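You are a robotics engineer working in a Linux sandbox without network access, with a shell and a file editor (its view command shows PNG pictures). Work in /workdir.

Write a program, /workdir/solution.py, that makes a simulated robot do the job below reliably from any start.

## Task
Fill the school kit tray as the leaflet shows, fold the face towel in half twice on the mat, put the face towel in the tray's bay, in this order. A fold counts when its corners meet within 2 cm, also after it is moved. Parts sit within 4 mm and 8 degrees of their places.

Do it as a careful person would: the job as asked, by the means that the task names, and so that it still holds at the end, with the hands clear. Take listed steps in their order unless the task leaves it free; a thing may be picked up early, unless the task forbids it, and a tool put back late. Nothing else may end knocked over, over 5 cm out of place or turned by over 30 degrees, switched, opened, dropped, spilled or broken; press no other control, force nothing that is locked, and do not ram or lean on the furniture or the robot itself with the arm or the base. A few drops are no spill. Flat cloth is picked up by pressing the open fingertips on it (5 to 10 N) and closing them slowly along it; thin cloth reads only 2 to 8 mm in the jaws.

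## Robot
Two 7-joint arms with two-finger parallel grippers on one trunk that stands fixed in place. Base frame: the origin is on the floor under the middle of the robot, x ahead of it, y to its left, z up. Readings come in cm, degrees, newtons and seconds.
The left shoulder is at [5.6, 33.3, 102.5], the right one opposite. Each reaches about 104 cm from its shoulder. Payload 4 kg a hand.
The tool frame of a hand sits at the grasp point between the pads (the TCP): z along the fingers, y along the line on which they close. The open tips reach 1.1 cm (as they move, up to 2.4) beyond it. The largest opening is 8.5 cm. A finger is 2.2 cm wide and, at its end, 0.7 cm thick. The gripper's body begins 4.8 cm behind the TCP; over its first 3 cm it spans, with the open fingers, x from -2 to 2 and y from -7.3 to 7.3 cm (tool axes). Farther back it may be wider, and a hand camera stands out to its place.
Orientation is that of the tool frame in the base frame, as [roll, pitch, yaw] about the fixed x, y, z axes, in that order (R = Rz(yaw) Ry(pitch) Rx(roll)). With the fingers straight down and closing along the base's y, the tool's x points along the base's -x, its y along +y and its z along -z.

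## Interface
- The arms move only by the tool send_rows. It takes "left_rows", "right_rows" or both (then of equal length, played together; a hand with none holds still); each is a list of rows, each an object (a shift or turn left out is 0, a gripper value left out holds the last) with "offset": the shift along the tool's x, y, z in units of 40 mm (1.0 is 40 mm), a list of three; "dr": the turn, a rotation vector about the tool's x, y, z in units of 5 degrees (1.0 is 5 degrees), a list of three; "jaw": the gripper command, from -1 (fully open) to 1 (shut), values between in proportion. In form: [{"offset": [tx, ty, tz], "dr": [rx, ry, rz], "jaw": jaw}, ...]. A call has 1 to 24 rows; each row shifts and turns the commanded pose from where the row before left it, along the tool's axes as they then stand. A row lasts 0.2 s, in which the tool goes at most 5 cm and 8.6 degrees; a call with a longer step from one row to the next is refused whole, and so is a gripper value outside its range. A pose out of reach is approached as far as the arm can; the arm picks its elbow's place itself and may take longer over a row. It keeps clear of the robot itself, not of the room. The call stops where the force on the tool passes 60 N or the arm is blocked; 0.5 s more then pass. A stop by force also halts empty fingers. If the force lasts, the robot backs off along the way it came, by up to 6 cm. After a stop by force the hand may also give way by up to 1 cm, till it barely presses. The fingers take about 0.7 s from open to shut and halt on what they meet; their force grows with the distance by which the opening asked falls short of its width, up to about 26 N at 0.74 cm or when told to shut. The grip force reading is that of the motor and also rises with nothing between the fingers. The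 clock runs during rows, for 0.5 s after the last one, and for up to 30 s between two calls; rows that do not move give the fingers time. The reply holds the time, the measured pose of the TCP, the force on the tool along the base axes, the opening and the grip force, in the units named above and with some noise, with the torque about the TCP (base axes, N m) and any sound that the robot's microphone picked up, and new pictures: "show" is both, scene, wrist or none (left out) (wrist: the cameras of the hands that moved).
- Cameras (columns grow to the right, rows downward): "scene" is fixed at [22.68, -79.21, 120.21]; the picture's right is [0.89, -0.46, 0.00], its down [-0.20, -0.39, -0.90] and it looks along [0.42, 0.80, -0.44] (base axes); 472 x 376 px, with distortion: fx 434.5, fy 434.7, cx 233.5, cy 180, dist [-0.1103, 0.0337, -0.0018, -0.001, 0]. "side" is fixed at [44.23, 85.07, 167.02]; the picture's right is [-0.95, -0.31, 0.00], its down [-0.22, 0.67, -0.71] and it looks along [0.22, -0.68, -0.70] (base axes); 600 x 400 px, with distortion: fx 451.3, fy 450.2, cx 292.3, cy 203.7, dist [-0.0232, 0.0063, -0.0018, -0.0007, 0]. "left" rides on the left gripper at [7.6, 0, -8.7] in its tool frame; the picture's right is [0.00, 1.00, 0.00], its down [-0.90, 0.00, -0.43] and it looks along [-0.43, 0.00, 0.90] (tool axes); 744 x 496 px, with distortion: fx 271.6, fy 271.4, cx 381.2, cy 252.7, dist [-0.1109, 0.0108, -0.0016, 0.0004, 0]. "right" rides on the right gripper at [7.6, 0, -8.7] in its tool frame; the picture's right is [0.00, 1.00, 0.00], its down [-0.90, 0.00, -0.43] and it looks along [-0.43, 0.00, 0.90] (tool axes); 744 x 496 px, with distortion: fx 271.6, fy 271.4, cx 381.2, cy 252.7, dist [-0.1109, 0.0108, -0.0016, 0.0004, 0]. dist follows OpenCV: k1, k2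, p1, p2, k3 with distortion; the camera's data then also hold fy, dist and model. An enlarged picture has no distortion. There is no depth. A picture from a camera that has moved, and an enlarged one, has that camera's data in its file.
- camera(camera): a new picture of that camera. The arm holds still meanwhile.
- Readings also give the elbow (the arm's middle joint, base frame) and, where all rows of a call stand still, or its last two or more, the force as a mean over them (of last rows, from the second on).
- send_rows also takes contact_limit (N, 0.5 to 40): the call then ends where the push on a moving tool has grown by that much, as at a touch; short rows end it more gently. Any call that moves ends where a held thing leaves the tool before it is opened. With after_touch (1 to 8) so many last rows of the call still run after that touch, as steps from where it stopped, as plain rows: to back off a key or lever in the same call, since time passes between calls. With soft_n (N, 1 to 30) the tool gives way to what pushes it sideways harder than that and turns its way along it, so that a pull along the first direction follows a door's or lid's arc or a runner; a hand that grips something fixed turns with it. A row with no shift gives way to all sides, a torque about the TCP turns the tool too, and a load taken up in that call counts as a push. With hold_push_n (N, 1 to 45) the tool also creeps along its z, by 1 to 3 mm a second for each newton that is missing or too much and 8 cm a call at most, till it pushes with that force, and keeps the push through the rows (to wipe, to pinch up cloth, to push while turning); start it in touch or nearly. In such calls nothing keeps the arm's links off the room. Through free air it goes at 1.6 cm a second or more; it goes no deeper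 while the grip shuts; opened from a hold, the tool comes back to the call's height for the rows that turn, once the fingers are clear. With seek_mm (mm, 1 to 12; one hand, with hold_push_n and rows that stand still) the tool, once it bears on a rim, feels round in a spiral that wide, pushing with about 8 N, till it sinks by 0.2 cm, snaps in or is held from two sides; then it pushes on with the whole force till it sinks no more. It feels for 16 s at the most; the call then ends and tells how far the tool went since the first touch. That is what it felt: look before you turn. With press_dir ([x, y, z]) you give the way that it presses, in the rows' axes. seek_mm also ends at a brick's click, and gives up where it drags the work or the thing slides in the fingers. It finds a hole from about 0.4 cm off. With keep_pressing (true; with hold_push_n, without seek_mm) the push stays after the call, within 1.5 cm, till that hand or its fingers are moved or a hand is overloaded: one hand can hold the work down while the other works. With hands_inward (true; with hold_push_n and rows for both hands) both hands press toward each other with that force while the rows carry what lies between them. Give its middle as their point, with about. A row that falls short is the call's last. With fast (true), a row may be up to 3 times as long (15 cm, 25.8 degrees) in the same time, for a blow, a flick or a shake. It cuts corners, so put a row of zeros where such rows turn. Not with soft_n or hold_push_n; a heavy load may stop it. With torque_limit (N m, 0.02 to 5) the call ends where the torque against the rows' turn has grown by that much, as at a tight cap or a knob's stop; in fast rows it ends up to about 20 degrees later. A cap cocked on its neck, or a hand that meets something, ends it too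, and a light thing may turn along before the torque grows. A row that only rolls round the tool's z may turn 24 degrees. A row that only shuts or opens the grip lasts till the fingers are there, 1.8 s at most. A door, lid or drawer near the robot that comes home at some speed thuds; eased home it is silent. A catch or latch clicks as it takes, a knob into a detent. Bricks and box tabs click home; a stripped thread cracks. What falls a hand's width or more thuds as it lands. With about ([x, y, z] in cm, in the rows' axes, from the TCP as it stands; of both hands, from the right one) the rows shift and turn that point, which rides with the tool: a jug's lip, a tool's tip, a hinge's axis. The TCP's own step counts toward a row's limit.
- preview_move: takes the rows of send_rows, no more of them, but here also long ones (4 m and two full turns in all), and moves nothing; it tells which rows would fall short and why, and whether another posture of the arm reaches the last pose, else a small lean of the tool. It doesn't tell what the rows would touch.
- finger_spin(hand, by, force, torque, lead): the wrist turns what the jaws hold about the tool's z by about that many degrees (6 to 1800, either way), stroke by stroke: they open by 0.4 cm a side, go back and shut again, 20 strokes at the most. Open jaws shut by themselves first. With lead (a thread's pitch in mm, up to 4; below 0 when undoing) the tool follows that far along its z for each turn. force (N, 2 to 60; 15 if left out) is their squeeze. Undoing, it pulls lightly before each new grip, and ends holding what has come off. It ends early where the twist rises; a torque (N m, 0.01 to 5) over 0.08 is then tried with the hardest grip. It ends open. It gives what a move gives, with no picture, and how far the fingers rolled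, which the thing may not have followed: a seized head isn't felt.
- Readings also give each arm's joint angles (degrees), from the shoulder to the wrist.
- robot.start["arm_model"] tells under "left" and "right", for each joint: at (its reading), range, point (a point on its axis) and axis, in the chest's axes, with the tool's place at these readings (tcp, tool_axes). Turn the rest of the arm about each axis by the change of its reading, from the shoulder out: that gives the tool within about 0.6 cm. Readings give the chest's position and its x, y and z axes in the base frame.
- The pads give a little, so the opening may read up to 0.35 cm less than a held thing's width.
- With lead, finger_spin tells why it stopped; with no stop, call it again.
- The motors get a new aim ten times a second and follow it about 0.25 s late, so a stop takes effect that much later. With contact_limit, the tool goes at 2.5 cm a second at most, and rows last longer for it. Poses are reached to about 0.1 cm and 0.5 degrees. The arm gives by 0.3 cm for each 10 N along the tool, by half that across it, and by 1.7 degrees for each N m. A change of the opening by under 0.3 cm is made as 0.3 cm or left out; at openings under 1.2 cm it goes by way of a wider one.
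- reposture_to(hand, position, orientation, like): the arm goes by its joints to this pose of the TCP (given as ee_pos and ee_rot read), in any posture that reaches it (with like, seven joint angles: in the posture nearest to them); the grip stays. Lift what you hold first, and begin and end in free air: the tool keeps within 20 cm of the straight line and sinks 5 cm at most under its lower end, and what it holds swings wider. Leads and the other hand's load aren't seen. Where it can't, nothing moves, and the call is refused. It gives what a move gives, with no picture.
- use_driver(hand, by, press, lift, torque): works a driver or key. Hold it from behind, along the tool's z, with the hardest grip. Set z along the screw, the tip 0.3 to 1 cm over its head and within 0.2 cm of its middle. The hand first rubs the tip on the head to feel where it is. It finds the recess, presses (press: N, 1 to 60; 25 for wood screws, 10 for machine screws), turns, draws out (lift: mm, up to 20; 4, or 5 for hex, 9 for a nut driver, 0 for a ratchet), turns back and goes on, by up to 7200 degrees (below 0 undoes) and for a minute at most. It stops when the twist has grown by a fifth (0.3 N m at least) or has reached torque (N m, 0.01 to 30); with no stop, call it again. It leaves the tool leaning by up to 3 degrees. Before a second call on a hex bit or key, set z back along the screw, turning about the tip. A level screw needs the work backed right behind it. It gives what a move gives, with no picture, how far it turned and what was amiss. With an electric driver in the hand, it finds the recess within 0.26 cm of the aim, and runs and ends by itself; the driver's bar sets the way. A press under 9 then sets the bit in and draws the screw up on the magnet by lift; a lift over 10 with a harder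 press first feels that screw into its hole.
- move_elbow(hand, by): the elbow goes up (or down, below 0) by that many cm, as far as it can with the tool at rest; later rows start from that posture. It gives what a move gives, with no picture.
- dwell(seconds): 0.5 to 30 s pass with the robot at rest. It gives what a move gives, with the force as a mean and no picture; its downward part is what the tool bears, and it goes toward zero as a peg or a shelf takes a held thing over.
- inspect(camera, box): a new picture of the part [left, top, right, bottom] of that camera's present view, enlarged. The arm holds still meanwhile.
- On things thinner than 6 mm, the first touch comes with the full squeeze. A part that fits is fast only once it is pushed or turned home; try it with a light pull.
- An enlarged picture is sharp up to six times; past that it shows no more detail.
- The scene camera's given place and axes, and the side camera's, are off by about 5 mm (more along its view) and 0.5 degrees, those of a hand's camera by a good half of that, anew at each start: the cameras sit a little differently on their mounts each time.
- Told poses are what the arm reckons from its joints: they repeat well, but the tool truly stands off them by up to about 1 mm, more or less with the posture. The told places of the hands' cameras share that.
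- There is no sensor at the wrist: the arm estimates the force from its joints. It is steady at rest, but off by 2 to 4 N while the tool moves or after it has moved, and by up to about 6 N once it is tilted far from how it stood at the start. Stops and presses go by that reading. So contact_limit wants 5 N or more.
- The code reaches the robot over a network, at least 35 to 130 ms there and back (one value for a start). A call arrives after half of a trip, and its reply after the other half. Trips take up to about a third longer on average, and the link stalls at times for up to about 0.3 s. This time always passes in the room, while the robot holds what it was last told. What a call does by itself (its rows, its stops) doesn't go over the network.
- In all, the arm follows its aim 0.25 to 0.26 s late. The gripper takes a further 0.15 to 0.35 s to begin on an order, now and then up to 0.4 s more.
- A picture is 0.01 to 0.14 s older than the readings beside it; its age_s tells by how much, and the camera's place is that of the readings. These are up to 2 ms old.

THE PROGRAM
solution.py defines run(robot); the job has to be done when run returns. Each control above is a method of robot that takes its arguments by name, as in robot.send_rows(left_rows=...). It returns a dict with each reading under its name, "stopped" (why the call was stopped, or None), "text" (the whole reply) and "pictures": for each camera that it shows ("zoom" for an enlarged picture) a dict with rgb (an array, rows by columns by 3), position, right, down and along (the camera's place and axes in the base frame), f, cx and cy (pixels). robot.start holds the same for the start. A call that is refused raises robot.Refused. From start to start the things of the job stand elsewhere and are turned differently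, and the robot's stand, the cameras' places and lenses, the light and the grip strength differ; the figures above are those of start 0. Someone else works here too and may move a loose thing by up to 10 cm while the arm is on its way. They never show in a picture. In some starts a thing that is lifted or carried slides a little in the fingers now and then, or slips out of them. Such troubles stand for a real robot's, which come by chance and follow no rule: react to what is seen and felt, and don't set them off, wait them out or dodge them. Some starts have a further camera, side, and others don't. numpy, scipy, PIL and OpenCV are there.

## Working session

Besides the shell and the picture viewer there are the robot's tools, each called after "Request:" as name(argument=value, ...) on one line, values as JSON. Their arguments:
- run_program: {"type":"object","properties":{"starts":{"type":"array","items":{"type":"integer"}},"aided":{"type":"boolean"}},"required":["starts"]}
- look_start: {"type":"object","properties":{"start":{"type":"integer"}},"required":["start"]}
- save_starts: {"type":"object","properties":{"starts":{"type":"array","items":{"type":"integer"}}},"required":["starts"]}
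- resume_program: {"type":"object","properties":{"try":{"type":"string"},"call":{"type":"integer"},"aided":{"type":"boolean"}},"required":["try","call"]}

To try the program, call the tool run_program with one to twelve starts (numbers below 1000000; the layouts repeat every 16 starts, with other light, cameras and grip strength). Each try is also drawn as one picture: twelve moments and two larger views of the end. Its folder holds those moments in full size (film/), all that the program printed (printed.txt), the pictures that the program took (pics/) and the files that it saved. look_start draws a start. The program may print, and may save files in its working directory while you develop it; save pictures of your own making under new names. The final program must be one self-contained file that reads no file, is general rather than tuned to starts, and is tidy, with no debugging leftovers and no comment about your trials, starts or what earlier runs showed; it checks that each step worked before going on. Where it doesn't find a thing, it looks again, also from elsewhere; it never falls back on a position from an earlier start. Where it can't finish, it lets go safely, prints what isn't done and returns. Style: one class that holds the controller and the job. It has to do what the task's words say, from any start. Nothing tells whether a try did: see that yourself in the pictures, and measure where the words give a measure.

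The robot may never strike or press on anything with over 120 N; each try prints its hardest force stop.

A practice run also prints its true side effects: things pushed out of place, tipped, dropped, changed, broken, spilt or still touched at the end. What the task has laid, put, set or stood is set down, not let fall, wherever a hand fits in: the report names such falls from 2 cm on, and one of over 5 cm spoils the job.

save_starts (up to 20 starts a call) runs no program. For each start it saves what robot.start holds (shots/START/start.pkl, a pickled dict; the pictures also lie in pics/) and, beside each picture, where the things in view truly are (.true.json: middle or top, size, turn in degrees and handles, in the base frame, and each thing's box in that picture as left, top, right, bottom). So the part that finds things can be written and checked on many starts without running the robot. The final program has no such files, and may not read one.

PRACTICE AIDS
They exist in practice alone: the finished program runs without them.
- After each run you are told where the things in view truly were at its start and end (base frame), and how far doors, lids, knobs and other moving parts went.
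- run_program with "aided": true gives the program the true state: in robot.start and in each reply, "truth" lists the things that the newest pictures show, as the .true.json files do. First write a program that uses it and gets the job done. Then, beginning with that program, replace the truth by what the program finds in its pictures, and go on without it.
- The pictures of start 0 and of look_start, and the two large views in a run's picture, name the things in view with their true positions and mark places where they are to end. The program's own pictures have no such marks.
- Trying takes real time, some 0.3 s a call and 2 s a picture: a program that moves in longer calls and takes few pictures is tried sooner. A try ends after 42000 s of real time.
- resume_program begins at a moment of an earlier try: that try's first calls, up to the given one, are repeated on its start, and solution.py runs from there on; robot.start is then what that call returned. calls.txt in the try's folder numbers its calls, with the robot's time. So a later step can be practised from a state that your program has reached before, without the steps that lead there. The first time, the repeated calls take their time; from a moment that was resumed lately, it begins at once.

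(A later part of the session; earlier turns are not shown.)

```bash
cd /workdir/src; cat d_plan.py e_parts.py
```

```text
    # ------------------------------------------------------------------ choosing grips

    def seat(self, part, tray=None):
        return (tray or self.tray) @ place(*part.socket, FLOOR)

    def obstacles(self, tray, places, without):
        """What a hand has to keep clear of, as (points, wanted gap) for each thing; the cabinet comes first."""
        rim = box_points((-15, -10, TRAY_HEIGHT), (5, 10, TRAY_HEIGHT), 1.)
        rim = rim[np.abs(rim[:, :2] - BAY[:2]).max(1) > 9.5]
        block = box_points((5, -10, TRAY_HEIGHT), (15, 10, TRAY_HEIGHT), 1.)
        leaflet = box_points((0, 1, 0), (0, 61, 29), 2.5) @ turn(Y, 30).T + LEAFLET[0, 0] * X
        cabinet = box_points(*CABINET, 3.)
        things = [(self.bench.apply(cabinet), 3.), (self.bench.apply(leaflet), 1.5), (tray.apply(rim), .8), (tray.apply(block), .3)]
        if self.stand:
            things.append((self.stand.apply(box_points((-2.2, -5.3, 0), (2.2, 5.3, 3), 1.)), 1.2))
        return things + [(pose.apply(part_points(part)), 1.2) for part, pose in places.items() if part is not without]

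    @staticmethod
    def grips(part, lying):
        """The ways to hold a part by its upper end; for one that lies, also with the fingertips short of its far side."""
        found = []
        depths = (1.9,) if part is ERASER else (3.,) if part is NOTEBOOK else (3.2, 2.2)
        sides = (0,) if part.round else (90, 270) if part is NOTEBOOK else (0, 90, 180, 270)
        leans = (-45, -30, -15, 0, 10, 20, 27, 35, 42, 50, 60) + (-120, -100, -75, 75, 100, 120) * lying
        for azimuth, lean, depth in itertools.product(sides, leans, depths):
            width, breadth, R = part.size[azimuth % 180 == 0], part.size[azimuth % 180 > 0], tool(azimuth, lean)
            sine, cosine = abs(R[2, 0]), abs(R[2, 2])
            beyond = min(1.2 * sine, breadth / 2 - .15 - 1.1 * cosine) if lying and abs(lean) > 40 else 1.2 * sine
            ends = (part.size[2] - depth + 1.1 * sine) * UP + beyond * flat(R[:, 2])
            for aside in (-2.9, 2.9) if part is NOTEBOOK else (0,):
                if aside * R[1, 2] <= 1e-6:
                    pose = Pose(ends + aside * Y - tip(width) * R[:, 2], R)
                    cost = (lean / 40) ** 2 + 2 * (depths[0] - depth) + width / 3
                    skews = (0, -1, 1, -1.6, 1.6) if part is NOTEBOOK else (0,)
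                    found += [Grip(pose, width, lean, skew, cost + 10 * abs(skew)) for skew in skews]
        return found

    @staticmethod
    def taking_pose(source, grip):
        """Where the hand goes to take a part; a skew grip leans toward one face to gain reach."""
        pose = source @ grip.tool
        toward = grip.skew * np.sign(grip.tool.R[1, 2])
        return Pose(pose.p, source.R @ rz(7 * toward) @ turn(Y, -3 * grip.skew) @ grip.tool.R) if grip.skew else pose

    @staticmethod
    def opening(grip, taking):
        return min(8.5, grip.width + (1.6 if taking else .7))

    def grip_cost(self, hand, grip, where, things, taking):
        """How awkward and how tight it is for a hand to take or leave a part at a pose."""
        pose = self.taking_pose(where, grip) if taking else where @ grip.tool
        cost, width = strain(hand, pose), self.opening(grip, taking)
        if cost == np.inf:
            return cost
        middles, halves = hand_boxes(width)
        if (pose.apply(middles)[:, 2] - halves @ np.abs(pose.R[2]) < TABLE + np.where(middles[:, 2] > -3, .05, 1.5)).any():
            return np.inf
        for points, wanted in things:
            gap = hand_gap(pose, width, points)
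            cost += 8 * above(-gap, -wanted, wanted) + 100 * (gap < .15)
        return cost

    @staticmethod
    def alike(part, pose):
        """The poses in which a part looks and fits the same."""
        turns = range(0, 360, 15) if part.round else (0, 180) if part is CRAYONS else (0,)
        return [pose @ place(yaw=angle) for angle in turns]

    def best_ends(self, part, holds, pose, things, taking):
        """For each hold (hand, grip) that works, the best of a part's like poses: {number: (cost, pose)}."""
        ends = {i: cheapest((self.grip_cost(*hold, where, things, taking), where) for where in self.alike(part, pose))
                for i, hold in enumerate(holds) if taking or not hold[1].skew}
        return {i: end for i, end in ends.items() if end[0] < np.inf}

    def plan(self, part, tray, places):
        """The best way for a part to its socket, as (cost, legs), with as few changes of grip as will do."""
        things = self.obstacles(tray, places, part)
        lying = part in places and bool(places[part].R[2, 2] < .7)
        holds = list(itertools.product(HANDS, self.grips(part, lying)))
        if self.held:
            holds += [(hand, grip._replace(skew=0)) for hand, (_, grip) in self.held.items()]
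            ways = {len(holds) - 1: (0, [Leg(*holds[-1], None, None)])}
        else:
            ways = {i: (cost + holds[i][1].cost, [Leg(*holds[i], where, None)])
                    for i, (cost, where) in self.best_ends(part, holds, places[part], things, True).items()}
        leaves = self.best_ends(part, holds, self.seat(part, tray), things, False)
        best = np.inf, None
        for good_enough in (8, 30, np.inf):
            best = cheapest([best] + [(cost + leaves[i][0] + above(abs(holds[i][1].lean - 8), 12, 10), ending(legs, leaves[i][1]))
                                      for i, (cost, legs) in ways.items() if i in leaves])
            if best[0] <= good_enough:
                return best
            ways = self.handovers(ways, holds) if part is NOTEBOOK else self.stopovers(ways, holds, part, tray, things, lying)

    def stopovers(self, ways, holds, part, tray, things, lying):
        """Carries ways on by setting the part down in the bay, or on a free spot of the bench, and taking it anew."""
        everything = np.vstack([points for points, _ in things])
        free = [spot for spot in (self.bench @ place(u, v) for v in (57, 64, 72, 80) for u in (-13, -6))
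                if norm(everything[:, :2] - spot.p[:2]).min() > 6.5]
        spots = [(0, tray @ place(-4, 1.5, FLOOR))] + [(3, spot) for spot in free[:1]]
        rests = [place(yaw=yaw) for yaw in range(0, 1 if part.round else 180 if part is CRAYONS else 360, 15)]
        rests += [place(yaw=yaw) @ stance.shifted(-part.size[2] / 2 * X) for stance in stances(part)[1:] * lying for yaw in range(0, 360, 45)]
        longer = {}
        for (extra, spot), rest in itertools.product(spots, rests):
            near = [thing for thing in things if norm(thing[0] - spot.p).min() < 22]
            stops = self.alike(part, spot @ rest)
            arrival = np.inf, None
            for (cost, legs), stop in itertools.product(sorted(ways.values(), key=lambda way: way[0]), stops):
                if cost < arrival[0]:
                    arrival = cheapest([arrival, (cost + self.grip_cost(*legs[-1][:2], stop, near, False), ending(legs, stop))])
            for (i, (hand, grip)), stop in itertools.product(enumerate(holds), stops):
                cost, known = arrival[0] + extra + SECOND_GRIP + grip.cost, longer.get(i, (np.inf,))[0]
                if cost < known:
                    cost += self.grip_cost(hand, grip, stop, near, True)
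                    if cost < known:
                        longer[i] = cost, arrival[1] + [Leg(hand, grip, stop, None)]
        return longer

    def handovers(self, ways, holds):
        """Carries ways on by passing the notebook from hand to hand in the air."""
        meetings = [self.bench @ place(-8, v, 6, yaw) for v in (22, 32) for yaw in range(0, 360, 15)]
        strains = np.array([[strain(hand, meeting @ grip.tool) for meeting in meetings] for hand, grip in holds])
        across = np.array([meeting.R[1] for meeting in meetings])
        longer = {}
        for i, (cost, legs) in sorted(ways.items(), key=lambda item: item[1][0]):
            giver, first = holds[i]
            points = first.tool.apply(hand_points(first.width, 2.5))
            for j, (taker, second) in enumerate(holds):
                apart = across @ (second.tool.R[:, 2] - first.tool.R[:, 2]) * SIDE[giver]
                effort = cost + SECOND_GRIP + second.cost + strains[i] + strains[j] + above(-apart, -.8, .25)
                known = longer.get(j, (np.inf,))[0]
                if giver == taker or second.skew or effort.min() >= known:
                    continue
                gap = min(hand_gap(second.tool.shifted(-back * second.tool.R[:, 2]), 3.5, points) for back in (0, 3, 6))
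                total, meeting = effort.min() + above(-gap, -2.5, 1), meetings[effort.argmin()]
                if gap > 1 and total < known:
                    longer[j] = total, ending(legs, meeting) + [Leg(taker, second, meeting, None)]
        return longer

    # ------------------------------------------------------------------ filling the tray

    def find_bench(self):
        """Finds the tray, whose first place gives the bench its frame, and calibrates the cameras over it."""
        for azimuth in (0, 40, -40):
            self.move({hand: Pose(np.array([46, 28 * SIDE[hand], 107.]), tool(azimuth, 25)) for hand in HANDS}, width=8.5)
            if self.locate_tray([self.look(hand) for hand in HANDS]):
                break
        else:
            raise Failed('the tray is not to be seen')
        self.bench = self.tray
        for hand in ('right', 'left'):
            self.park(OTHER[hand])
            self.calibrate(hand)
        self.measure_tray('left')
        self.bench = self.tray

    def shift_tray(self, goal):
        """Slides the tray to a pose, holding the front wall of its bay."""
        def wall(tray, side):
            return tray @ Pose(np.array([-14.8, 0, 1.4 + tip(0)]), tool(90 * side))

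        _, (hand, side) = cheapest((strain(hand, wall(self.tray, side)) + strain(hand, wall(goal, side)), (hand, side))
                                   for hand in HANDS for side in (-1, 1))
        self.park(OTHER[hand])
        for _ in range(4):
            self.travel(hand, wall(self.tray, side).shifted(14 * UP), width=2.6)
            self.measure_tray(hand)
            if norm(self.tray.p - goal.p) < 1.5 and angle_between(self.tray, goal) < 5:
                return
            self.travel(hand, wall(self.tray, side).shifted(3 * UP))
            if not self.move({hand: wall(self.tray, side)}, contact_limit=12):
                continue
            self.grip(hand, 0)
            if self.width(hand) > .1:
                self.follow({hand: self.line(hand, self.pose(hand), wall(goal, side), .7, 1.5)})
                self.set_tray(goal)
            self.grip(hand, 2.6)
        raise Failed('the tray does not slide')

    def hover(self, hand, pose):
        """A pose right over another, from which the hand looks without touching anything."""
        tops = [where.apply(part_points(part, 50.))[:, 2].max() for part, where in self.places.items()
                if norm((where.p - pose.p)[:2]) < 20]
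        return self.within_reach(hand, self.raised(hand, pose.shifted(2 * UP), max(tops + [TABLE + 8]) + 1.5))

    def check_bench(self, hand):
        """Makes sure that the loose parts in a hand's view are still where they were seen."""
        view = self.look(hand)
        for part, pose in self.places.items():
            shape = part_shape(part)
            if part not in self.seated and len(shape.edges(pose, view, self.in_sight(part))) > len(shape.points) / 5 \
                    and norm((pose.p - self.pose(hand).p)[:2]) < 20 \
                    and self.fit_part(part, pose, [view], (.25, .25, .1, .5, .5, 3))[1] < .25:
                raise Moved(part)

    def take(self, part, leg):
        """Looks at a part from close by, takes it and lifts it off."""
        hand, grip = leg.hand, leg.grip
        likeness = self.places[part].inverse() @ leg.source
        self.travel(hand, self.hover(hand, self.taking_pose(leg.source, grip)), width=self.opening(grip, True))
        self.check_bench(hand)
        view = self.look(hand, self.places[part].apply(part_points(part, 50.) * [1.6, 1.2, 1]))
        tilt = .3 if self.places[part].R[2, 2] > .99 else 2
        where, support = self.fit_part(part, self.places[part], [view], (.3, .3, .08, tilt, tilt, .1 if part.round and tilt < 1 else 4))
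        if support < .45:
            raise Moved(part)
        self.places[part] = where
        goal, here = self.taking_pose(where @ likeness, grip), self.pose(hand)
        level = self.within_reach(hand, Pose(at(goal.p, here.p[2]), goal.R))
        near = goal.shifted(3.6 * UP)
        self.move({hand: level}, 1.)
        arrived = self.follow({hand: self.line(hand, level, near, 1.)}, contact_limit=20) and self.move({hand: goal}, .5, contact_limit=12)
        if not arrived and norm(self.pose(hand).p - goal.p) > .5:
            self.rise(hand, 4)
            raise Failed('the hand met something on its way to the ' + part.name)
        self.grip(hand, grip.width - .7)
        if abs(self.width(hand) - grip.width + .15) > .45:
            self.grip(hand, self.opening(grip, True))
            self.rise(hand, 4)
            raise Failed('the jaws missed the ' + part.name)
        del self.places[part]
        self.held[hand] = part, grip
        self.rise(hand, 4 if part is NOTEBOOK else 1.5, .8)

    def holding(self, hand, where):
        """The pose of a hand that puts the part that it holds at a pose."""
        return where @ self.held[hand][1].tool

    def let_go(self, hand):
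        part, grip = self.held.pop(hand)
        self.places[part] = self.pose(hand) @ grip.tool.inverse()
        self.grip(hand, self.opening(grip, False))
        self.rise(hand, 3.6)

    def stand_down(self, hand, where):
        """Sets the held part down on a level surface."""
        self.travel(hand, self.holding(hand, where).shifted(4 * UP))
        self.watch(OTHER[hand])
        self.measure_held(hand, False)
        self.move({hand: self.holding(hand, where).shifted(.8 * UP)}, 1.)
        self.move({hand: self.holding(hand, where)}, .2, contact_limit=8)
        self.let_go(hand)

    def pass_on(self, giver, where, grip):
        """Passes the held notebook to the other hand."""
        taker = OTHER[giver]
        self.travel(giver, self.holding(giver, where))
        self.watch(taker)
        self.measure_held(giver, False)
        self.move({giver: self.holding(giver, where)}, 1.)
        goal = where @ grip.tool
        back = goal.shifted(-6 * goal.R[:, 2])
        self.travel(taker, back.shifted(-8 * SIDE[giver] * Y), width=3.)
        if not (self.move({taker: back}, 2.) and self.move({taker: goal}, contact_limit=12)):
            self.move({taker: back}, 2.)
            raise Failed('the hands do not meet')
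        self.grip(taker, 0)
        if self.width(taker) < .25:
            self.grip(taker, 3.)
            self.move({taker: back}, 2.)
            raise Failed('the jaws missed the notebook')
        self.held[taker] = self.held.pop(giver)[0], grip
        self.grip(giver, 3.)
        here = self.pose(giver)
        clear = here.shifted(-6 * here.R[:, 2])
        self.follow({giver: self.line(giver, here, clear, 1.5) + self.line(giver, clear, clear.shifted(8 * SIDE[giver] * Y))})

    def insert(self, hand, likeness):
        """Lowers the held part into its socket, and sees that it has entered before it goes all the way.

        The notebook goes in corner first, and is drawn to that end of its slot before it is set upright.
        """
        part, depth = self.held[hand][0], TRAY_HEIGHT - FLOOR
        end = np.sign((likeness @ self.held[hand][1].tool).p[1]) * (part is NOTEBOOK)
        corner = place(0, end * part.size[1] / 2)

        def over(tray, height, aside=(0, 0), slide=0., tilt=0.):
            tilting = corner @ Pose(end * slide * Y, turn(X, -end * tilt)) @ corner.inverse()
            return self.holding(hand, self.seat(part, tray) @ place(*aside, height) @ tilting @ likeness)

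        self.travel(hand, over(self.tray, depth + 2.5))
        self.watch(OTHER[hand])
        for aside in [(0, 0)] + sorted(itertools.product((0, -.13, .13, -.25, .25), (0,) if end else (0, -.16, .16)), key=norm):
            tray = self.measure_held(hand, True)
            self.move({hand: over(tray, depth + 1.2, aside, -.5, 5)}, 1.)
            self.move({hand: over(tray, depth + .4, aside, -.5, 5)}, .4)
            entered = self.move({hand: over(tray, depth - (.55 if end else .9), aside, -.5, 5)}, .2, contact_limit=8)
            if entered and end:
                self.follow({hand: [over(tray, depth - down, aside, slide, tilt) for down, slide, tilt in (
                    (.55, -.1, 5), (.55, .3, 5), (.55, .3, 3.5), (.55, .3, 2), (.6, .3, 1), (.7, .2, 0), (.9, 0, 0))]}, contact_limit=10)
            tray = self.measure_held(hand, True)
            foot = self.seat(part, tray).inverse() @ self.pose(hand) @ self.held[hand][1].tool.inverse()
            if foot.apply(part_points(part, 50.))[:, 2].min() < depth - .5 and foot.p[2] < depth - .35 and foot.R[2, 2] > .997:
                self.move({hand: over(tray, .05)}, .4, contact_limit=10)
                self.let_go(hand)
                return self.check_seat(part, hand)
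            self.rise(hand, 2.5)
        raise Failed('the %s does not enter its socket' % part.name)

    def check_seat(self, part, hand):
        """Looks with both hands whether a part stands on the floor of its socket."""
        self.move({hand: self.within_reach(hand, self.pose(hand).shifted(3 * UP))})
        points = np.vstack([self.seat(part).apply(part_points(part, 50.)), self.tray.apply(BLOCK.points)])
        views = [self.look(each, points) for each in (hand, OTHER[hand])]
        for view in views:
            seen, support = self.fit_tray(self.tray, view)
            view.pose = self.tray @ seen.inverse() @ view.pose if support > .4 else view.pose
        seated, support = self.fit_seated(part, views)
        if not seated or support < .4:
            raise Moved(part)
        self.seated.append(part)
        self.set_tray(self.tray)

    def put_in(self, part):
        _, legs = self.plan(part, self.tray, self.places)
        if legs is None:
            raise Failed('no hand can take the ' + part.name)
        for leg, following in zip(legs, legs[1:] + [None]):
            self.park(OTHER[leg.hand])
            if leg.hand not in self.held:
                self.take(part, leg)
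            if following is None:
                self.insert(leg.hand, self.seat(part).inverse() @ leg.target)
            elif part is NOTEBOOK:
                self.pass_on(leg.hand, leg.target, following.grip)
            else:
                self.stand_down(leg.hand, leg.target)

    def empty_hands(self):
        """Sets down in the bay whatever a hand still holds."""
        for hand, (part, grip) in list(self.held.items()):
            with contextlib.suppress(Failed):
                self.park(OTHER[hand])
                pose = self.pose(hand)
                points = (pose @ grip.tool.inverse()).apply(part_points(part, 50.))
                self.travel(hand, pose.shifted(self.tray.apply(BAY + 4.5 * UP) - at(points.mean(0), points[:, 2].min())))
                self.move({hand: self.pose(hand).shifted(-4.3 * UP)}, .3, contact_limit=6)
            if hand in self.held:
                self.let_go(hand)
                self.astray[part] = middle(part, self.places[part])

    def fill_tray(self):
        self.find_loose_parts()
        self.shift_tray(self.bench @ place(-PULL))
        for part in LEAFLET_ORDER:
            troubles = []
            while part not in self.seated:
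                try:
                    self.recover(troubles)
                    if part not in self.seated:
                        self.put_in(part)
                except Failed as trouble:
                    troubles.append(trouble)
                    if len(troubles) > 7:
                        raise
        self.shift_tray(self.bench)

    def recover(self, troubles):
        """Finds anew what failed steps may have moved; after two failures in a row a held part is set down."""
        if troubles and isinstance(troubles[-1], Moved):
            part = troubles[-1].part
            self.astray[part] = middle(part, self.places[part])
        for hand, (part, grip) in list(self.held.items()):
            if self.width(hand) < grip.width - .5 or isinstance(troubles[-1], Slipped):
                self.astray[part] = at(self.pose(hand).p, TABLE)
                del self.held[hand]
        if len(troubles) % 2 == 0 and NOTEBOOK in self.seated:
            self.empty_hands()
        if troubles:
            self.check_tray()
        self.find_strays()
```

```bash
cd /workdir/src; cat f_towel.py; cat x0.py dev.py; cat ../tm.py ../shots.py
```

```text
    # ------------------------------------------------------------------ folding the towel

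    @staticmethod
    def patches(view, height):
        """The outlines of the patches of towel in a view, the largest first, taken to lie at a height over the table."""
        mask = cv2.morphologyEx(view.colours['pink'].astype(np.uint8), cv2.MORPH_OPEN, np.ones((2, 2)), anchor=(0, 0))
        pieces = sorted(cv2.findContours(mask, cv2.RETR_EXTERNAL, cv2.CHAIN_APPROX_NONE)[0], key=cv2.contourArea, reverse=True)
        if not pieces or cv2.contourArea(pieces[0]) < 800:
            raise Failed('the towel is not to be seen')
        return [view.on_level(piece[:, 0].astype(float), TABLE + height) - height * UP for piece in pieces if cv2.contourArea(piece) > 60]

    def look_down(self, point):
        """A picture of the bench round a point, from the nearer hand."""
        over = Pose(at(point - 16 * self.bench.R[:, 0], TABLE + 25), self.bench.R @ tool(0, 28))
        hand = self.free_hand(over)
        self.travel(hand, self.within_reach(hand, over), width=8.5)
        return self.look(hand)

    def see_towel(self, around, height, size, state):
        """Finds the towel, turned nearly as `around`, and makes sure that it has the size of a state: (view, outline, pose)."""
        point = around.p
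        for aside in (0, 6 * Y, -6 * Y):
            view = self.look_down(point + aside)
            outline = self.patches(view, height)[0]
            (x, y), _, angle = cv2.minAreaRect(outline[:, :2].astype(np.float32))
            cloth = place(x, y, TABLE, heading(around.R[:, 0]) + wrap(angle - heading(around.R[:, 0]), 90))
            if np.abs(np.ptp(cloth.local(outline), axis=0)[:2] - size).max() < 2.5:
                return view, outline, cloth
            point = cloth.p
        raise Failed('the towel does not lie ' + state)

    def see_halved(self, around):
        return self.see_towel(around, 1., (TOWEL + 1.2, TOWEL / 2 + .6), 'folded in half')[1:]

    def see_folded(self, around):
        """A view of the twice folded towel, its frame (x from the four corners across it) and where those corners lie."""
        view, outline, cloth = self.see_towel(around @ place(yaw=45), 1.8, TOWEL / 2 + .8, 'folded twice')
        return view, cloth @ place(yaw=-45), self.corner(outline, cloth, -1, 1)

    @staticmethod
    def corner(outline, frame, x, y):
        """Where the outermost edges of the layers meet; the signs x and y tell the corner in a frame."""
        points = frame.local(outline) * [x, y, 1]
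        near = points[norm(points - points[points[:, :2].sum(1).argmax()]) < 2.8]
        return frame.apply(near.max(0) * [x, y, 1])

    def see_corner(self, hand, frame, x, y, expected, height, tolerance):
        """Finds a corner of the towel from where a hand stands; x and y tell which one in a frame."""
        view = self.look(hand)
        near = np.vstack([np.zeros((0, 3))] + [patch for patch in self.patches(view, height) if norm(patch - expected).min() < 3.5])
        fingers = hand_shape(round(self.width(hand), 1), 1.)  # they mirror the towel's colour
        near = near[~fingers.hides(self.pose(hand), view.pose.p, near + height * UP, .15) & (norm(near - expected) < 7)]
        if not len(near) or norm(self.corner(near, frame, x, y) - expected) > tolerance:
            raise Failed('the towel is not where it was')
        return self.corner(near, frame, x, y)

    def stance(self, hand, frames, lean, azimuths=(-90, 90), width=3.):
        """The best tool axes for fingertips that ride in a frame which takes several poses: (cost, axes)."""
        things = self.obstacles(self.tray, self.places, None)
        options = []
        for azimuth in azimuths:
            poses = [fingertips(frame.p, frame.R @ tool(azimuth, lean), 0) for frame in frames]
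            cost = sum(strain(hand, pose) for pose in poses) + lean / 8
            if cost < np.inf:
                cost += sum(above(-hand_gap(pose, width, thing), -1, .3) for pose in poses for thing, _ in things)
            options.append((cost, tool(azimuth, lean)))
        return cheapest(options)

    def pinch(self, spots, layers):
        """Presses open fingertips on the towel and closes them along it; spots are the poses of the touch."""
        for height in (3, 0):
            goals = {hand: fingertips(spot.p + (layers * .55 + height) * UP, spot.R, PINCH) for hand, spot in spots.items()}
            if not self.move(goals, width=PINCH):
                raise Failed('a hand is held up on its way to the towel')
        rows = [{}] * 3 + [{'jaw': jaw(opening)} for opening in np.linspace(PINCH, 0, 5)[1:]]
        down = -next(iter(spots.values())).R[2]
        self.on_cloth = list(spots)
        self.call('send_rows', **{hand + '_rows': rows for hand in spots}, hold_push_n=7, press_dir=down.tolist())
        self.check_layers(layers)

    def check_layers(self, layers):
        if min(map(self.width, self.on_cloth)) < LEAST_WIDTH[layers]:
            raise Slipped('not all layers of the towel are in the fingers')

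    def carry(self, holds, corners, step=1.8):
        """Moves pinched cloth along a broken line of (x, y, z, yaw); holds are the fingertips' poses in the moving frame."""
        corners = np.array(corners)
        corners[:, 3] = np.unwrap(corners[:, 3], period=360)
        frames = [place(*values) for values in polyline(corners, step)]
        paths = {hand: [self.within_reach(hand, fingertips(*(frame @ hold), 0)) for frame in frames] for hand, hold in holds.items()}
        if not self.follow(paths):
            raise Failed('the arms cannot carry the towel there')

    @contextlib.contextmanager
    def lifted(self, holds, corners, layers):
        """Lifts pinched cloth along a broken line, and lays it back as it was if that or the look that follows fails."""
        gone = 2
        try:
            self.carry(holds, corners[:2])
            self.check_layers(layers)
            gone = len(corners)
            self.carry(holds, corners[1:])
            self.check_layers(layers)
            yield
        except Failed:
            back = place(*corners[0]) @ place(-1.5, 0, .8)
            self.carry(holds, corners[1:gone][::-1] + way(back, (0, 0, 0)))
            raise

    def release(self, width):
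        hands, self.on_cloth = self.on_cloth, []
        self.call('send_rows', **{hand + '_rows': [{'jaw': jaw(width)}] for hand in hands})
        self.move({hand: self.within_reach(hand, self.pose(hand).shifted(5 * UP)) for hand in hands}, 1.4)

    def plan_first_fold(self, cloth, span):
        """Chooses the edge to lift: the fold's frame, each hand's side in it, how far the edge is drawn, and the tools' axes."""
        options = []
        for frame, lean in itertools.product((cloth, cloth @ place(yaw=90)), (10, 20, 28, 35)):
            sides = {hand: SIDE[hand] * np.sign(frame.R[1, 1]) for hand in HANDS}
            top = frame.local(self.bench.apply(MAT))[0] - 20
            stances = {hand: self.stance(hand, [frame @ place(x, side * span, z) for x, z in ((-13.5, 0), (top, 13), (top + 17, 4))], lean)
                       for hand, side in sides.items()}
            options.append((sum(cost for cost, _ in stances.values()), (frame, sides, top, {hand: R for hand, (_, R) in stances.items()})))
        cost, plan = cheapest(options)
        if cost == np.inf:
            raise Failed('the hands do not reach the towel')
        return plan

    def first_fold(self):
        """Lays one edge of the open towel on the opposite one, a hand at each corner.

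        Returns the halved towel's frame, whose x is the way of the second fold, and the side of its open edges.
        """
        mat, inset = self.bench @ place(*MAT), np.array([1.6, 1.2, 0])
        span = TOWEL / 2 - inset[1] - .25
        _, outline, cloth = self.see_towel(mat, .45, TOWEL + .8, 'open')
        frame, sides, top, axes = self.plan_first_fold(cloth, span)
        onward = -np.sign(frame.local(self.tray.apply(BAY))[1] - frame.local(mat.p)[1])
        corners = {hand: self.corner(outline, frame, -1, side) for hand, side in sides.items()}
        for hand in HANDS:
            self.travel(hand, self.within_reach(hand, fingertips(corners[hand] + 9 * UP, frame.R @ axes[hand], PINCH)), width=PINCH)
            self.elbow_up(hand, 2)
        corners = {hand: self.see_corner(hand, frame, -1, side, corners[hand], .5, 1.5) for hand, side in sides.items()}
        edge = between(corners, sides)
        self.pinch({hand: Pose(corners[hand] + edge.R @ (inset * [1, -side, 0]), edge.R @ axes[hand]) for hand, side in sides.items()}, 1)

        frame = Pose(frame.p, edge.R)
        start = frame.local(edge.p) + inset[0] * X
        aside = start[1] + np.clip(frame.local(mat.apply(-1.5 * Y))[1] - start[1], -2, 2)
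        rise = way(frame, start + .2 * UP, start + [-1, 0, 5], (top, aside, 13), (top + 5, aside, 13), (top + 9, aside, 10))
        with self.lifted({hand: Pose(side * span * Y, axes[hand]) for hand, side in sides.items()}, rise, 1):
            end = between({hand: self.see_corner(hand, frame, 1, side, frame.apply([top + 21, aside + side * TOWEL / 2, 0]), .6, 5)
                           for hand, side in sides.items()}, sides)
        gathered = top + 20.3 - frame.local(end.p)[0]  # the more cloth the jaws have gathered, the farther it unrolls
        lead = 1.05 * onward + .3  # the inner layer gains on the outer one in the second fold, so it starts behind
        end = end @ place(-4.2 - 1.1 * gathered, lead, 0, -1.3 * onward)
        slack = {hand: Pose(side * (span - .3) * Y, axes[hand]) for hand, side in sides.items()}
        self.carry(slack, rise[-1:] + way(end, (-4, 0, 6.5), (-1.5, 0, 4), (0, 0, 1.5)), 1.4)
        self.release(3.)
        self.move({hand: self.within_reach(hand, self.pose(hand).shifted([0, 5 * SIDE[hand], 6])) for hand in HANDS})
        return end @ place(-3.5, 0, 0, 90 * onward), -onward

    def second_fold(self, around, open_side):
        """Lays one end of the halved towel on the other, holding the middle of that end; returns the folded towel's frame."""
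        outline, frame = self.see_halved(around)
        across = -open_side * 7.4
        start, end = (self.corner(outline, frame, x, open_side) for x in (-1, 1))
        points = [start + frame.R @ [2, across, 0], frame.p + 12 * UP, end + frame.R @ [-4, across, 3]]
        cost, (hand, axes) = cheapest((cost, (hand, axes)) for hand in HANDS for lean in (20, 28, 35)
                                      for cost, axes in [self.stance(hand, [Pose(point, frame.R) for point in points], lean)])
        if cost == np.inf:
            raise Failed('the hands do not reach the towel')
        self.park(OTHER[hand])
        self.travel(hand, self.within_reach(hand, fingertips(points[0] + frame.R @ [15, 0, 10], frame.R @ axes, 0)), width=1.3)
        before = self.see_corner(hand, frame, 1, open_side, end, 1.1, 2)
        self.move({hand: self.within_reach(hand, fingertips(points[0] + 10 * UP, frame.R @ axes, PINCH))}, width=PINCH)
        spot = Pose(self.see_corner(hand, frame, -1, open_side, start, .6, 2), frame.R) @ place(INSET, across)
        holds = {hand: Pose(np.zeros(3), axes)}
        self.pinch({hand: spot @ holds[hand]}, 2)

        rise = way(spot, (0, 0, .5), (.5, 0, 5), (6, 0, 10.5), (12, 0, 12), (15, 0, 10))
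        with self.lifted(holds, rise, 2):
            end = Pose(self.see_corner(hand, frame, 1, open_side, end, 1.1, 5), frame.R)
        gathered = end.local(before)[0]
        end = end @ place(.25 * (open_side > 0) - INSET - .4 - .9 * gathered, across + .55 * open_side)
        self.carry(holds, rise[-1:] + way(end, (-3.5, 0, 7), (-1.2, 0, 4.5), (0, 0, 2.5)), 1.4)
        self.release(3.5)
        return end @ place(-4, 0, 0, 180 + 45 * open_side)

    # ------------------------------------------------------------------ putting the towel in the bay

    def front_edge(self, view):
        """A frame like the bench's, on the edge where the bright table top ends."""
        offsets = np.arange(FRONT_EDGE - 6, FRONT_EDGE + 6, .05)
        centre = self.bench.local(view.pose.p)[1]
        grid = self.bench.apply([[(u, centre + v, 0) for u in offsets] for v in range(-24, 25, 2)])
        light = np.median(view.read(view.rgb.sum(2, np.float32), view.project(grid)), 0)
        return self.bench @ place(offsets[ndimage.gaussian_filter1d(light, 4, order=1).argmax()])

    def slide(self, *poses):
        """Slides the folded towel from its pose through others, pressing the open fingertips on its middle."""
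        frames = [pose.shifted(2 * UP) for start, end in zip(poses, poses[1:]) for pose in [start] + arc(start, end, 6, 30)]
        cost, (hand, axes) = cheapest((cost, (hand, axes)) for hand in HANDS for lean in (0, 12, 24)
                                      for cost, axes in [self.stance(hand, frames, lean, range(0, 360, 15), 6.)])
        if cost == np.inf:
            raise Failed('the hands do not reach the towel')
        self.park(OTHER[hand])
        self.travel(hand, self.within_reach(hand, fingertips(poses[0].p + 6 * UP, poses[0].R @ axes, 6)), width=6)
        self.move({hand: fingertips(poses[0].p + 2.2 * UP, poses[0].R @ axes, 6)}, 2.)
        for start, end in zip(poses, poses[1:]):
            held = start.inverse() @ self.pose(hand)
            rows = [{}] * 3 + self.rows(hand, [frame @ held for frame in arc(start, end, 1.5, 7.5)])
            self.call('send_rows', **{hand + '_rows': rows[:24]}, hold_push_n=8, press_dir=(-axes[2]).tolist())
        with contextlib.suppress(Slipped):  # cloth that bulges between the fingers counts as held
            self.move({hand: self.pose(hand).shifted(2 * UP)}, 1., width=6.5)
        self.rise(hand, 4, 2.)

    def plan_stowing(self, edge):
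        """Chooses the hand, the spot on the table's edge, the tool's axes, and the frame in the bay to lay the towel along."""
        options = []
        for hand, v, side, lean, yaw in itertools.product(HANDS, (24, 29, 34), (-90, 90), (-30, -20, -10, 0, 10), (-45, 45)):
            spot, axes, bay = edge @ place(0, v), tool(side, lean), self.tray @ place(*BAY, yaw)
            cost = np.mean([strain(hand, tilted(frame, x, z, min(tilt, 55), width, axes))
                            for frame, keys in ((spot, CLAMPING + LIFTING), (bay, LAYING + LEAVING)) for x, z, tilt, width in keys])
            options.append((cost + (lean / 40) ** 2, (hand, spot, axes, bay)))
        cost, plan = cheapest(options)
        if cost == np.inf:
            raise Failed('no hand can take the towel to the bay')
        return plan

    def overhang(self, cloth, corner, spot):
        """Slides the folded towel till its four corners stand out over the table's edge; returns the spot where they do."""
        for _ in range(4):
            beyond, aside, _ = spot.local(corner)
            if abs(beyond + OVERHANG) < .8 and abs(aside) < 4 and angle_between(cloth, spot) < 12:
                return spot @ place(0, aside)
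            goal = spot @ place(norm(cloth.p - corner) - OVERHANG)
            self.slide(cloth, *[Pose((goal @ place(6)).p, cloth.R)] * int(goal.local(cloth.p)[0] > 8), goal)
            _, cloth, corner = self.see_folded(goal)
            self.folded = cloth
        raise Failed('the towel does not slide')

    def stow(self):
        """Clamps all four corners of the folded towel at the table's edge, and lays the towel in the bay."""
        self.check_tray()
        view, cloth, corner = self.see_folded(self.folded)
        if np.abs(self.tray.local(cloth.p)[:2]).max() < 15:
            return
        hand, spot, axes, bay = self.plan_stowing(self.front_edge(view))
        spot = self.overhang(cloth, corner, spot)
        clamping, lifting, laying, leaving = ([tilted(frame, *key, axes) for key in keys]
                                              for frame, keys in ((spot, CLAMPING), (spot, LIFTING), (bay, LAYING), (bay, LEAVING)))
        self.park(OTHER[hand])
        self.travel(hand, clamping[0], width=8.5)
        try:
            self.sweep(hand, clamping[1:-1], 1.3)
            self.sweep(hand, clamping[-1:], 1.2, width=CLAMPING[-1][3])
            self.grip(hand, 0)
            self.on_cloth = [hand]
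            self.check_layers(4)
        except Failed:
            self.on_cloth = []
            self.sweep(hand, [clamping[-2], clamping[1], clamping[0]], 1.3, width=8.5)
            raise
        self.sweep(hand, lifting + laying[:1], 2.)
        self.check_layers(1)
        self.sweep(hand, laying[1:], 1.3)
        self.on_cloth = []
        self.sweep(hand, leaving[:1], .5, width=LEAVING[0][3])
        self.sweep(hand, leaving[1:], 1.3)
        self.folded = bay

    def check_bay(self):
        _, cloth, _ = self.see_folded(self.folded)
        if np.abs(self.tray.local(cloth.p) - BAY).max() > (BAY_SIZE - TOWEL / 2) / 2 + .5:
            raise Failed('the towel does not lie within the bay')

    # ------------------------------------------------------------------ the job

    def put_towel_down(self):
        """Lowers the hands that hold the towel to the bench, and opens them."""
        if self.on_cloth:
            with contextlib.suppress(Failed):
                self.move({hand: Pose(at(self.pose(hand).p, min(self.pose(hand).p[2], TABLE + 5)), self.pose(hand).R)
                           for hand in self.on_cloth}, contact_limit=8)
            self.release(3.5)

    def persist(self, step, *arguments):
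        """Runs a step with the towel; after a failure the hands let go, and the step begins anew with a fresh look."""
        for _ in range(3):
            with contextlib.suppress(Failed):
                return step(*arguments)
            self.put_towel_down()
        return step(*arguments)

    def clear_up(self):
        """Lets go of everything, leaves the tray where it stood and takes the hands away."""
        steps = [self.put_towel_down, self.empty_hands] + [functools.partial(self.park, hand) for hand in HANDS]
        if self.bench and norm(self.tray.p - self.bench.p) > 4:
            steps.insert(2, functools.partial(self.shift_tray, self.bench))
        for step in steps:
            with contextlib.suppress(Failed, self.robot.Refused):
                step()

    def work(self):
        to_do = ['fill the tray', 'fold the towel', 'put the towel in the bay']
        try:
            self.find_bench()
            self.fill_tray()
            to_do.pop(0)
            self.folded = self.persist(self.second_fold, *self.persist(self.first_fold))
            self.see_folded(self.folded)
            to_do.pop(0)
            self.persist(self.stow)
            self.check_bay()
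        except (Failed, self.robot.Refused) as trouble:
            print('Not done: %s (%s).' % ('; '.join(to_do), trouble))
        else:
            print('Done: the tray is filled, and the towel lies folded in its bay.')
        self.clear_up()
def run(robot):
    import traceback
    b = Logged(robot); log('P', P)
    try: b.work()
    except Exception as e:
        log(traceback.format_exc()); print('CRASH', repr(e))


import pickle, time, builtins
np.set_printoptions(suppress=True, precision=2, linewidth=220)
_log = open('log.txt', 'w')
def log(*a): builtins.print(*a, file=_log, flush=True)
TRUE = {NOTEBOOK: 'yellow squared notebook', ERASER: 'eraser', HIGHLIGHTER: 'highlighter', CRAYONS: 'crayon box', TUBE: 'pencil tube', GLUE: 'glue stick'}
def txt(pose): return '%s yaw %.1f tilt %.1f' % (pose.p, heading(pose.R[:, 0]), np.degrees(np.arccos(min(1, pose.R[2, 2]))))
class Logged(KitPacker):
    n = 0; tag = ''
    def __init__(self, robot):
        super().__init__(robot); self.shots = []; self.t0 = time.time(); self.known = {}; self.note(robot.start)
    def note(self, r):
        for t in r.get('truth', []): self.known[t['name']] = t
    def call(self, control, **a):
        self.n += 1
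        slip = None
        try: r = super().call(control, **a)
        except self.robot.Refused as e:
            log(self.n, control, 'REFUSED', e); raise
        except Failed as e:
            slip = e; r = self.state; r['pictures'] = {}
        self.note(r)
        extra = [l for l in r['text'].split('\n') if not l.startswith(('left_', 'right_', 'time', 'chest', 'truth')) and 'joints allow' not in l]
        for h in HANDS:
            if h + '_rows' in a or a.get('hand') == h:
                s = self.state
                log(self.n, 't%.0f' % s['time'], control[:4], len(a.get(h + '_rows', [])), h[0].upper(), self.pose(h).p, 'F', s[h + '_contact_force'], 'w', s[h + '_grip_width'], s[h + '_grip_force'], 'q', np.round(s[h + '_joint angles']).astype(int).tolist(), r['stopped'] or '', *extra)
        for cam, p in (r.get('pictures') or {}).items():
            self.shots.append(dict(n=self.n, cam=cam, of=a.get('camera', cam), box=a.get('box'), tag=self.tag, pic={k: v for k, v in p.items() if k != 'rgb'}, truth=r.get('truth'),
                                   poses={h: tuple(self.pose(h)) for h in HANDS}, widths={h: self.width(h) for h in HANDS}, tray=self.tray and tuple(self.tray),
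                                   places={q.name: tuple(v) for q, v in self.places.items()}, extra=getattr(self, 'extra', None)))
            pickle.dump(self.shots, open('shots.pkl', 'wb'))
            log(self.n, 'picture', cam, self.tag)
        if slip: raise slip
        return r
    def follow(self, paths, **k):
        ok = super().follow(paths, **k)
        for h, p in paths.items():
            e = p[-1].inverse() @ self.pose(h)
            a = Rotation.from_matrix(e.R).as_rotvec(degrees=True) @ p[-1].R.T
            log('      err', self.pose(h).p - p[-1].p, a)
        return ok
    def plan(self, part, tray, places):
        c, legs = super().plan(part, tray, places)
        log('PLAN', part.name, '%.0f' % c, ' + '.join('%s lean %d az %d->%d skew %g' % (l.hand, l.grip.lean, heading(((l.source or l.target) @ l.grip.tool).R[:, 1]) + 90, heading((l.target @ l.grip.tool).R[:, 1]) + 90, l.grip.skew) for l in legs or []))
        return c, legs
import sys,re
src=open('solution.py').read().split('\nimport pickle, time, builtins')[0]; exec(src)
from shots import *
def view_of(s): p=pic(s); return View(p,camera_pose(p),[])
PAL=dict(beige=(200,190,150),mat=(30,110,70),pink=(255,150,190),teal=(0,170,190),white=(255,255,255),brown=(130,80,30),yellow=(255,220,0),red=(255,0,0),green=(0,255,0),blue=(0,0,255),purple=(150,0,200))
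def paint(v):
    o=np.zeros_like(v.rgb)
    for k,m in v.colours.items(): o[m]=PAL[k]
    return o
if __name__=='__main__':
    ims=[]
    for a in sys.argv[1:]:
        run,st,n=a.split(':'); S=shots('runs/%s_start%s'%(run,st)); s=S[-1] if n=='last' else [x for x in S if x['n']==int(n)][0]
        v=view_of(s); ims+=[(v.rgb,a),(paint(v),'')]
    sheet(ims,2,744)
import pickle,glob,cv2,numpy as np,os
def shots(run,rgb=True):
    S=pickle.load(open(run+'/shots.pkl','rb')); F=[f for f in sorted(glob.glob(run+'/pics/*.png'),key=lambda f:int(os.path.basename(f).split('_')[0])) if not os.path.basename(f).startswith('000_')]
    for s,f in zip(S,F):
        assert s['cam'] in f,(s['cam'],f); s['file']=f
    return S[:len(F)]
def pic(s):
    return dict(s['pic'],rgb=cv2.imread(s['file'])[:,:,::-1].copy())
def sheet(ims,nc,w,out='v/m.png'):
    o=[]
    for im,t in ims:
        im=cv2.resize(im,(w,int(round(w*im.shape[0]/im.shape[1]))),interpolation=cv2.INTER_AREA).copy(); cv2.putText(im,t,(3,14),0,0.45,(255,255,0),1); o.append(im)
    h=max(i.shape[0] for i in o); o=[np.pad(i,((0,h-i.shape[0]),(0,0),(0,0))) for i in o]
    while len(o)%nc:o.append(np.zeros_like(o[0]))
    cv2.imwrite(out,np.vstack([np.hstack(o[i:i+nc]) for i in range(0,len(o),nc)])[:,:,::-1])
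if __name__=='__main__':
    import sys
    S={s['n']:s for s in shots(sys.argv[1])}
    sheet([(pic(S[int(n)])['rgb'],'%s %s'%(n,S[int(n)]['tag'])) for n in sys.argv[4:]],int(sys.argv[2]),int(sys.argv[3]))
```

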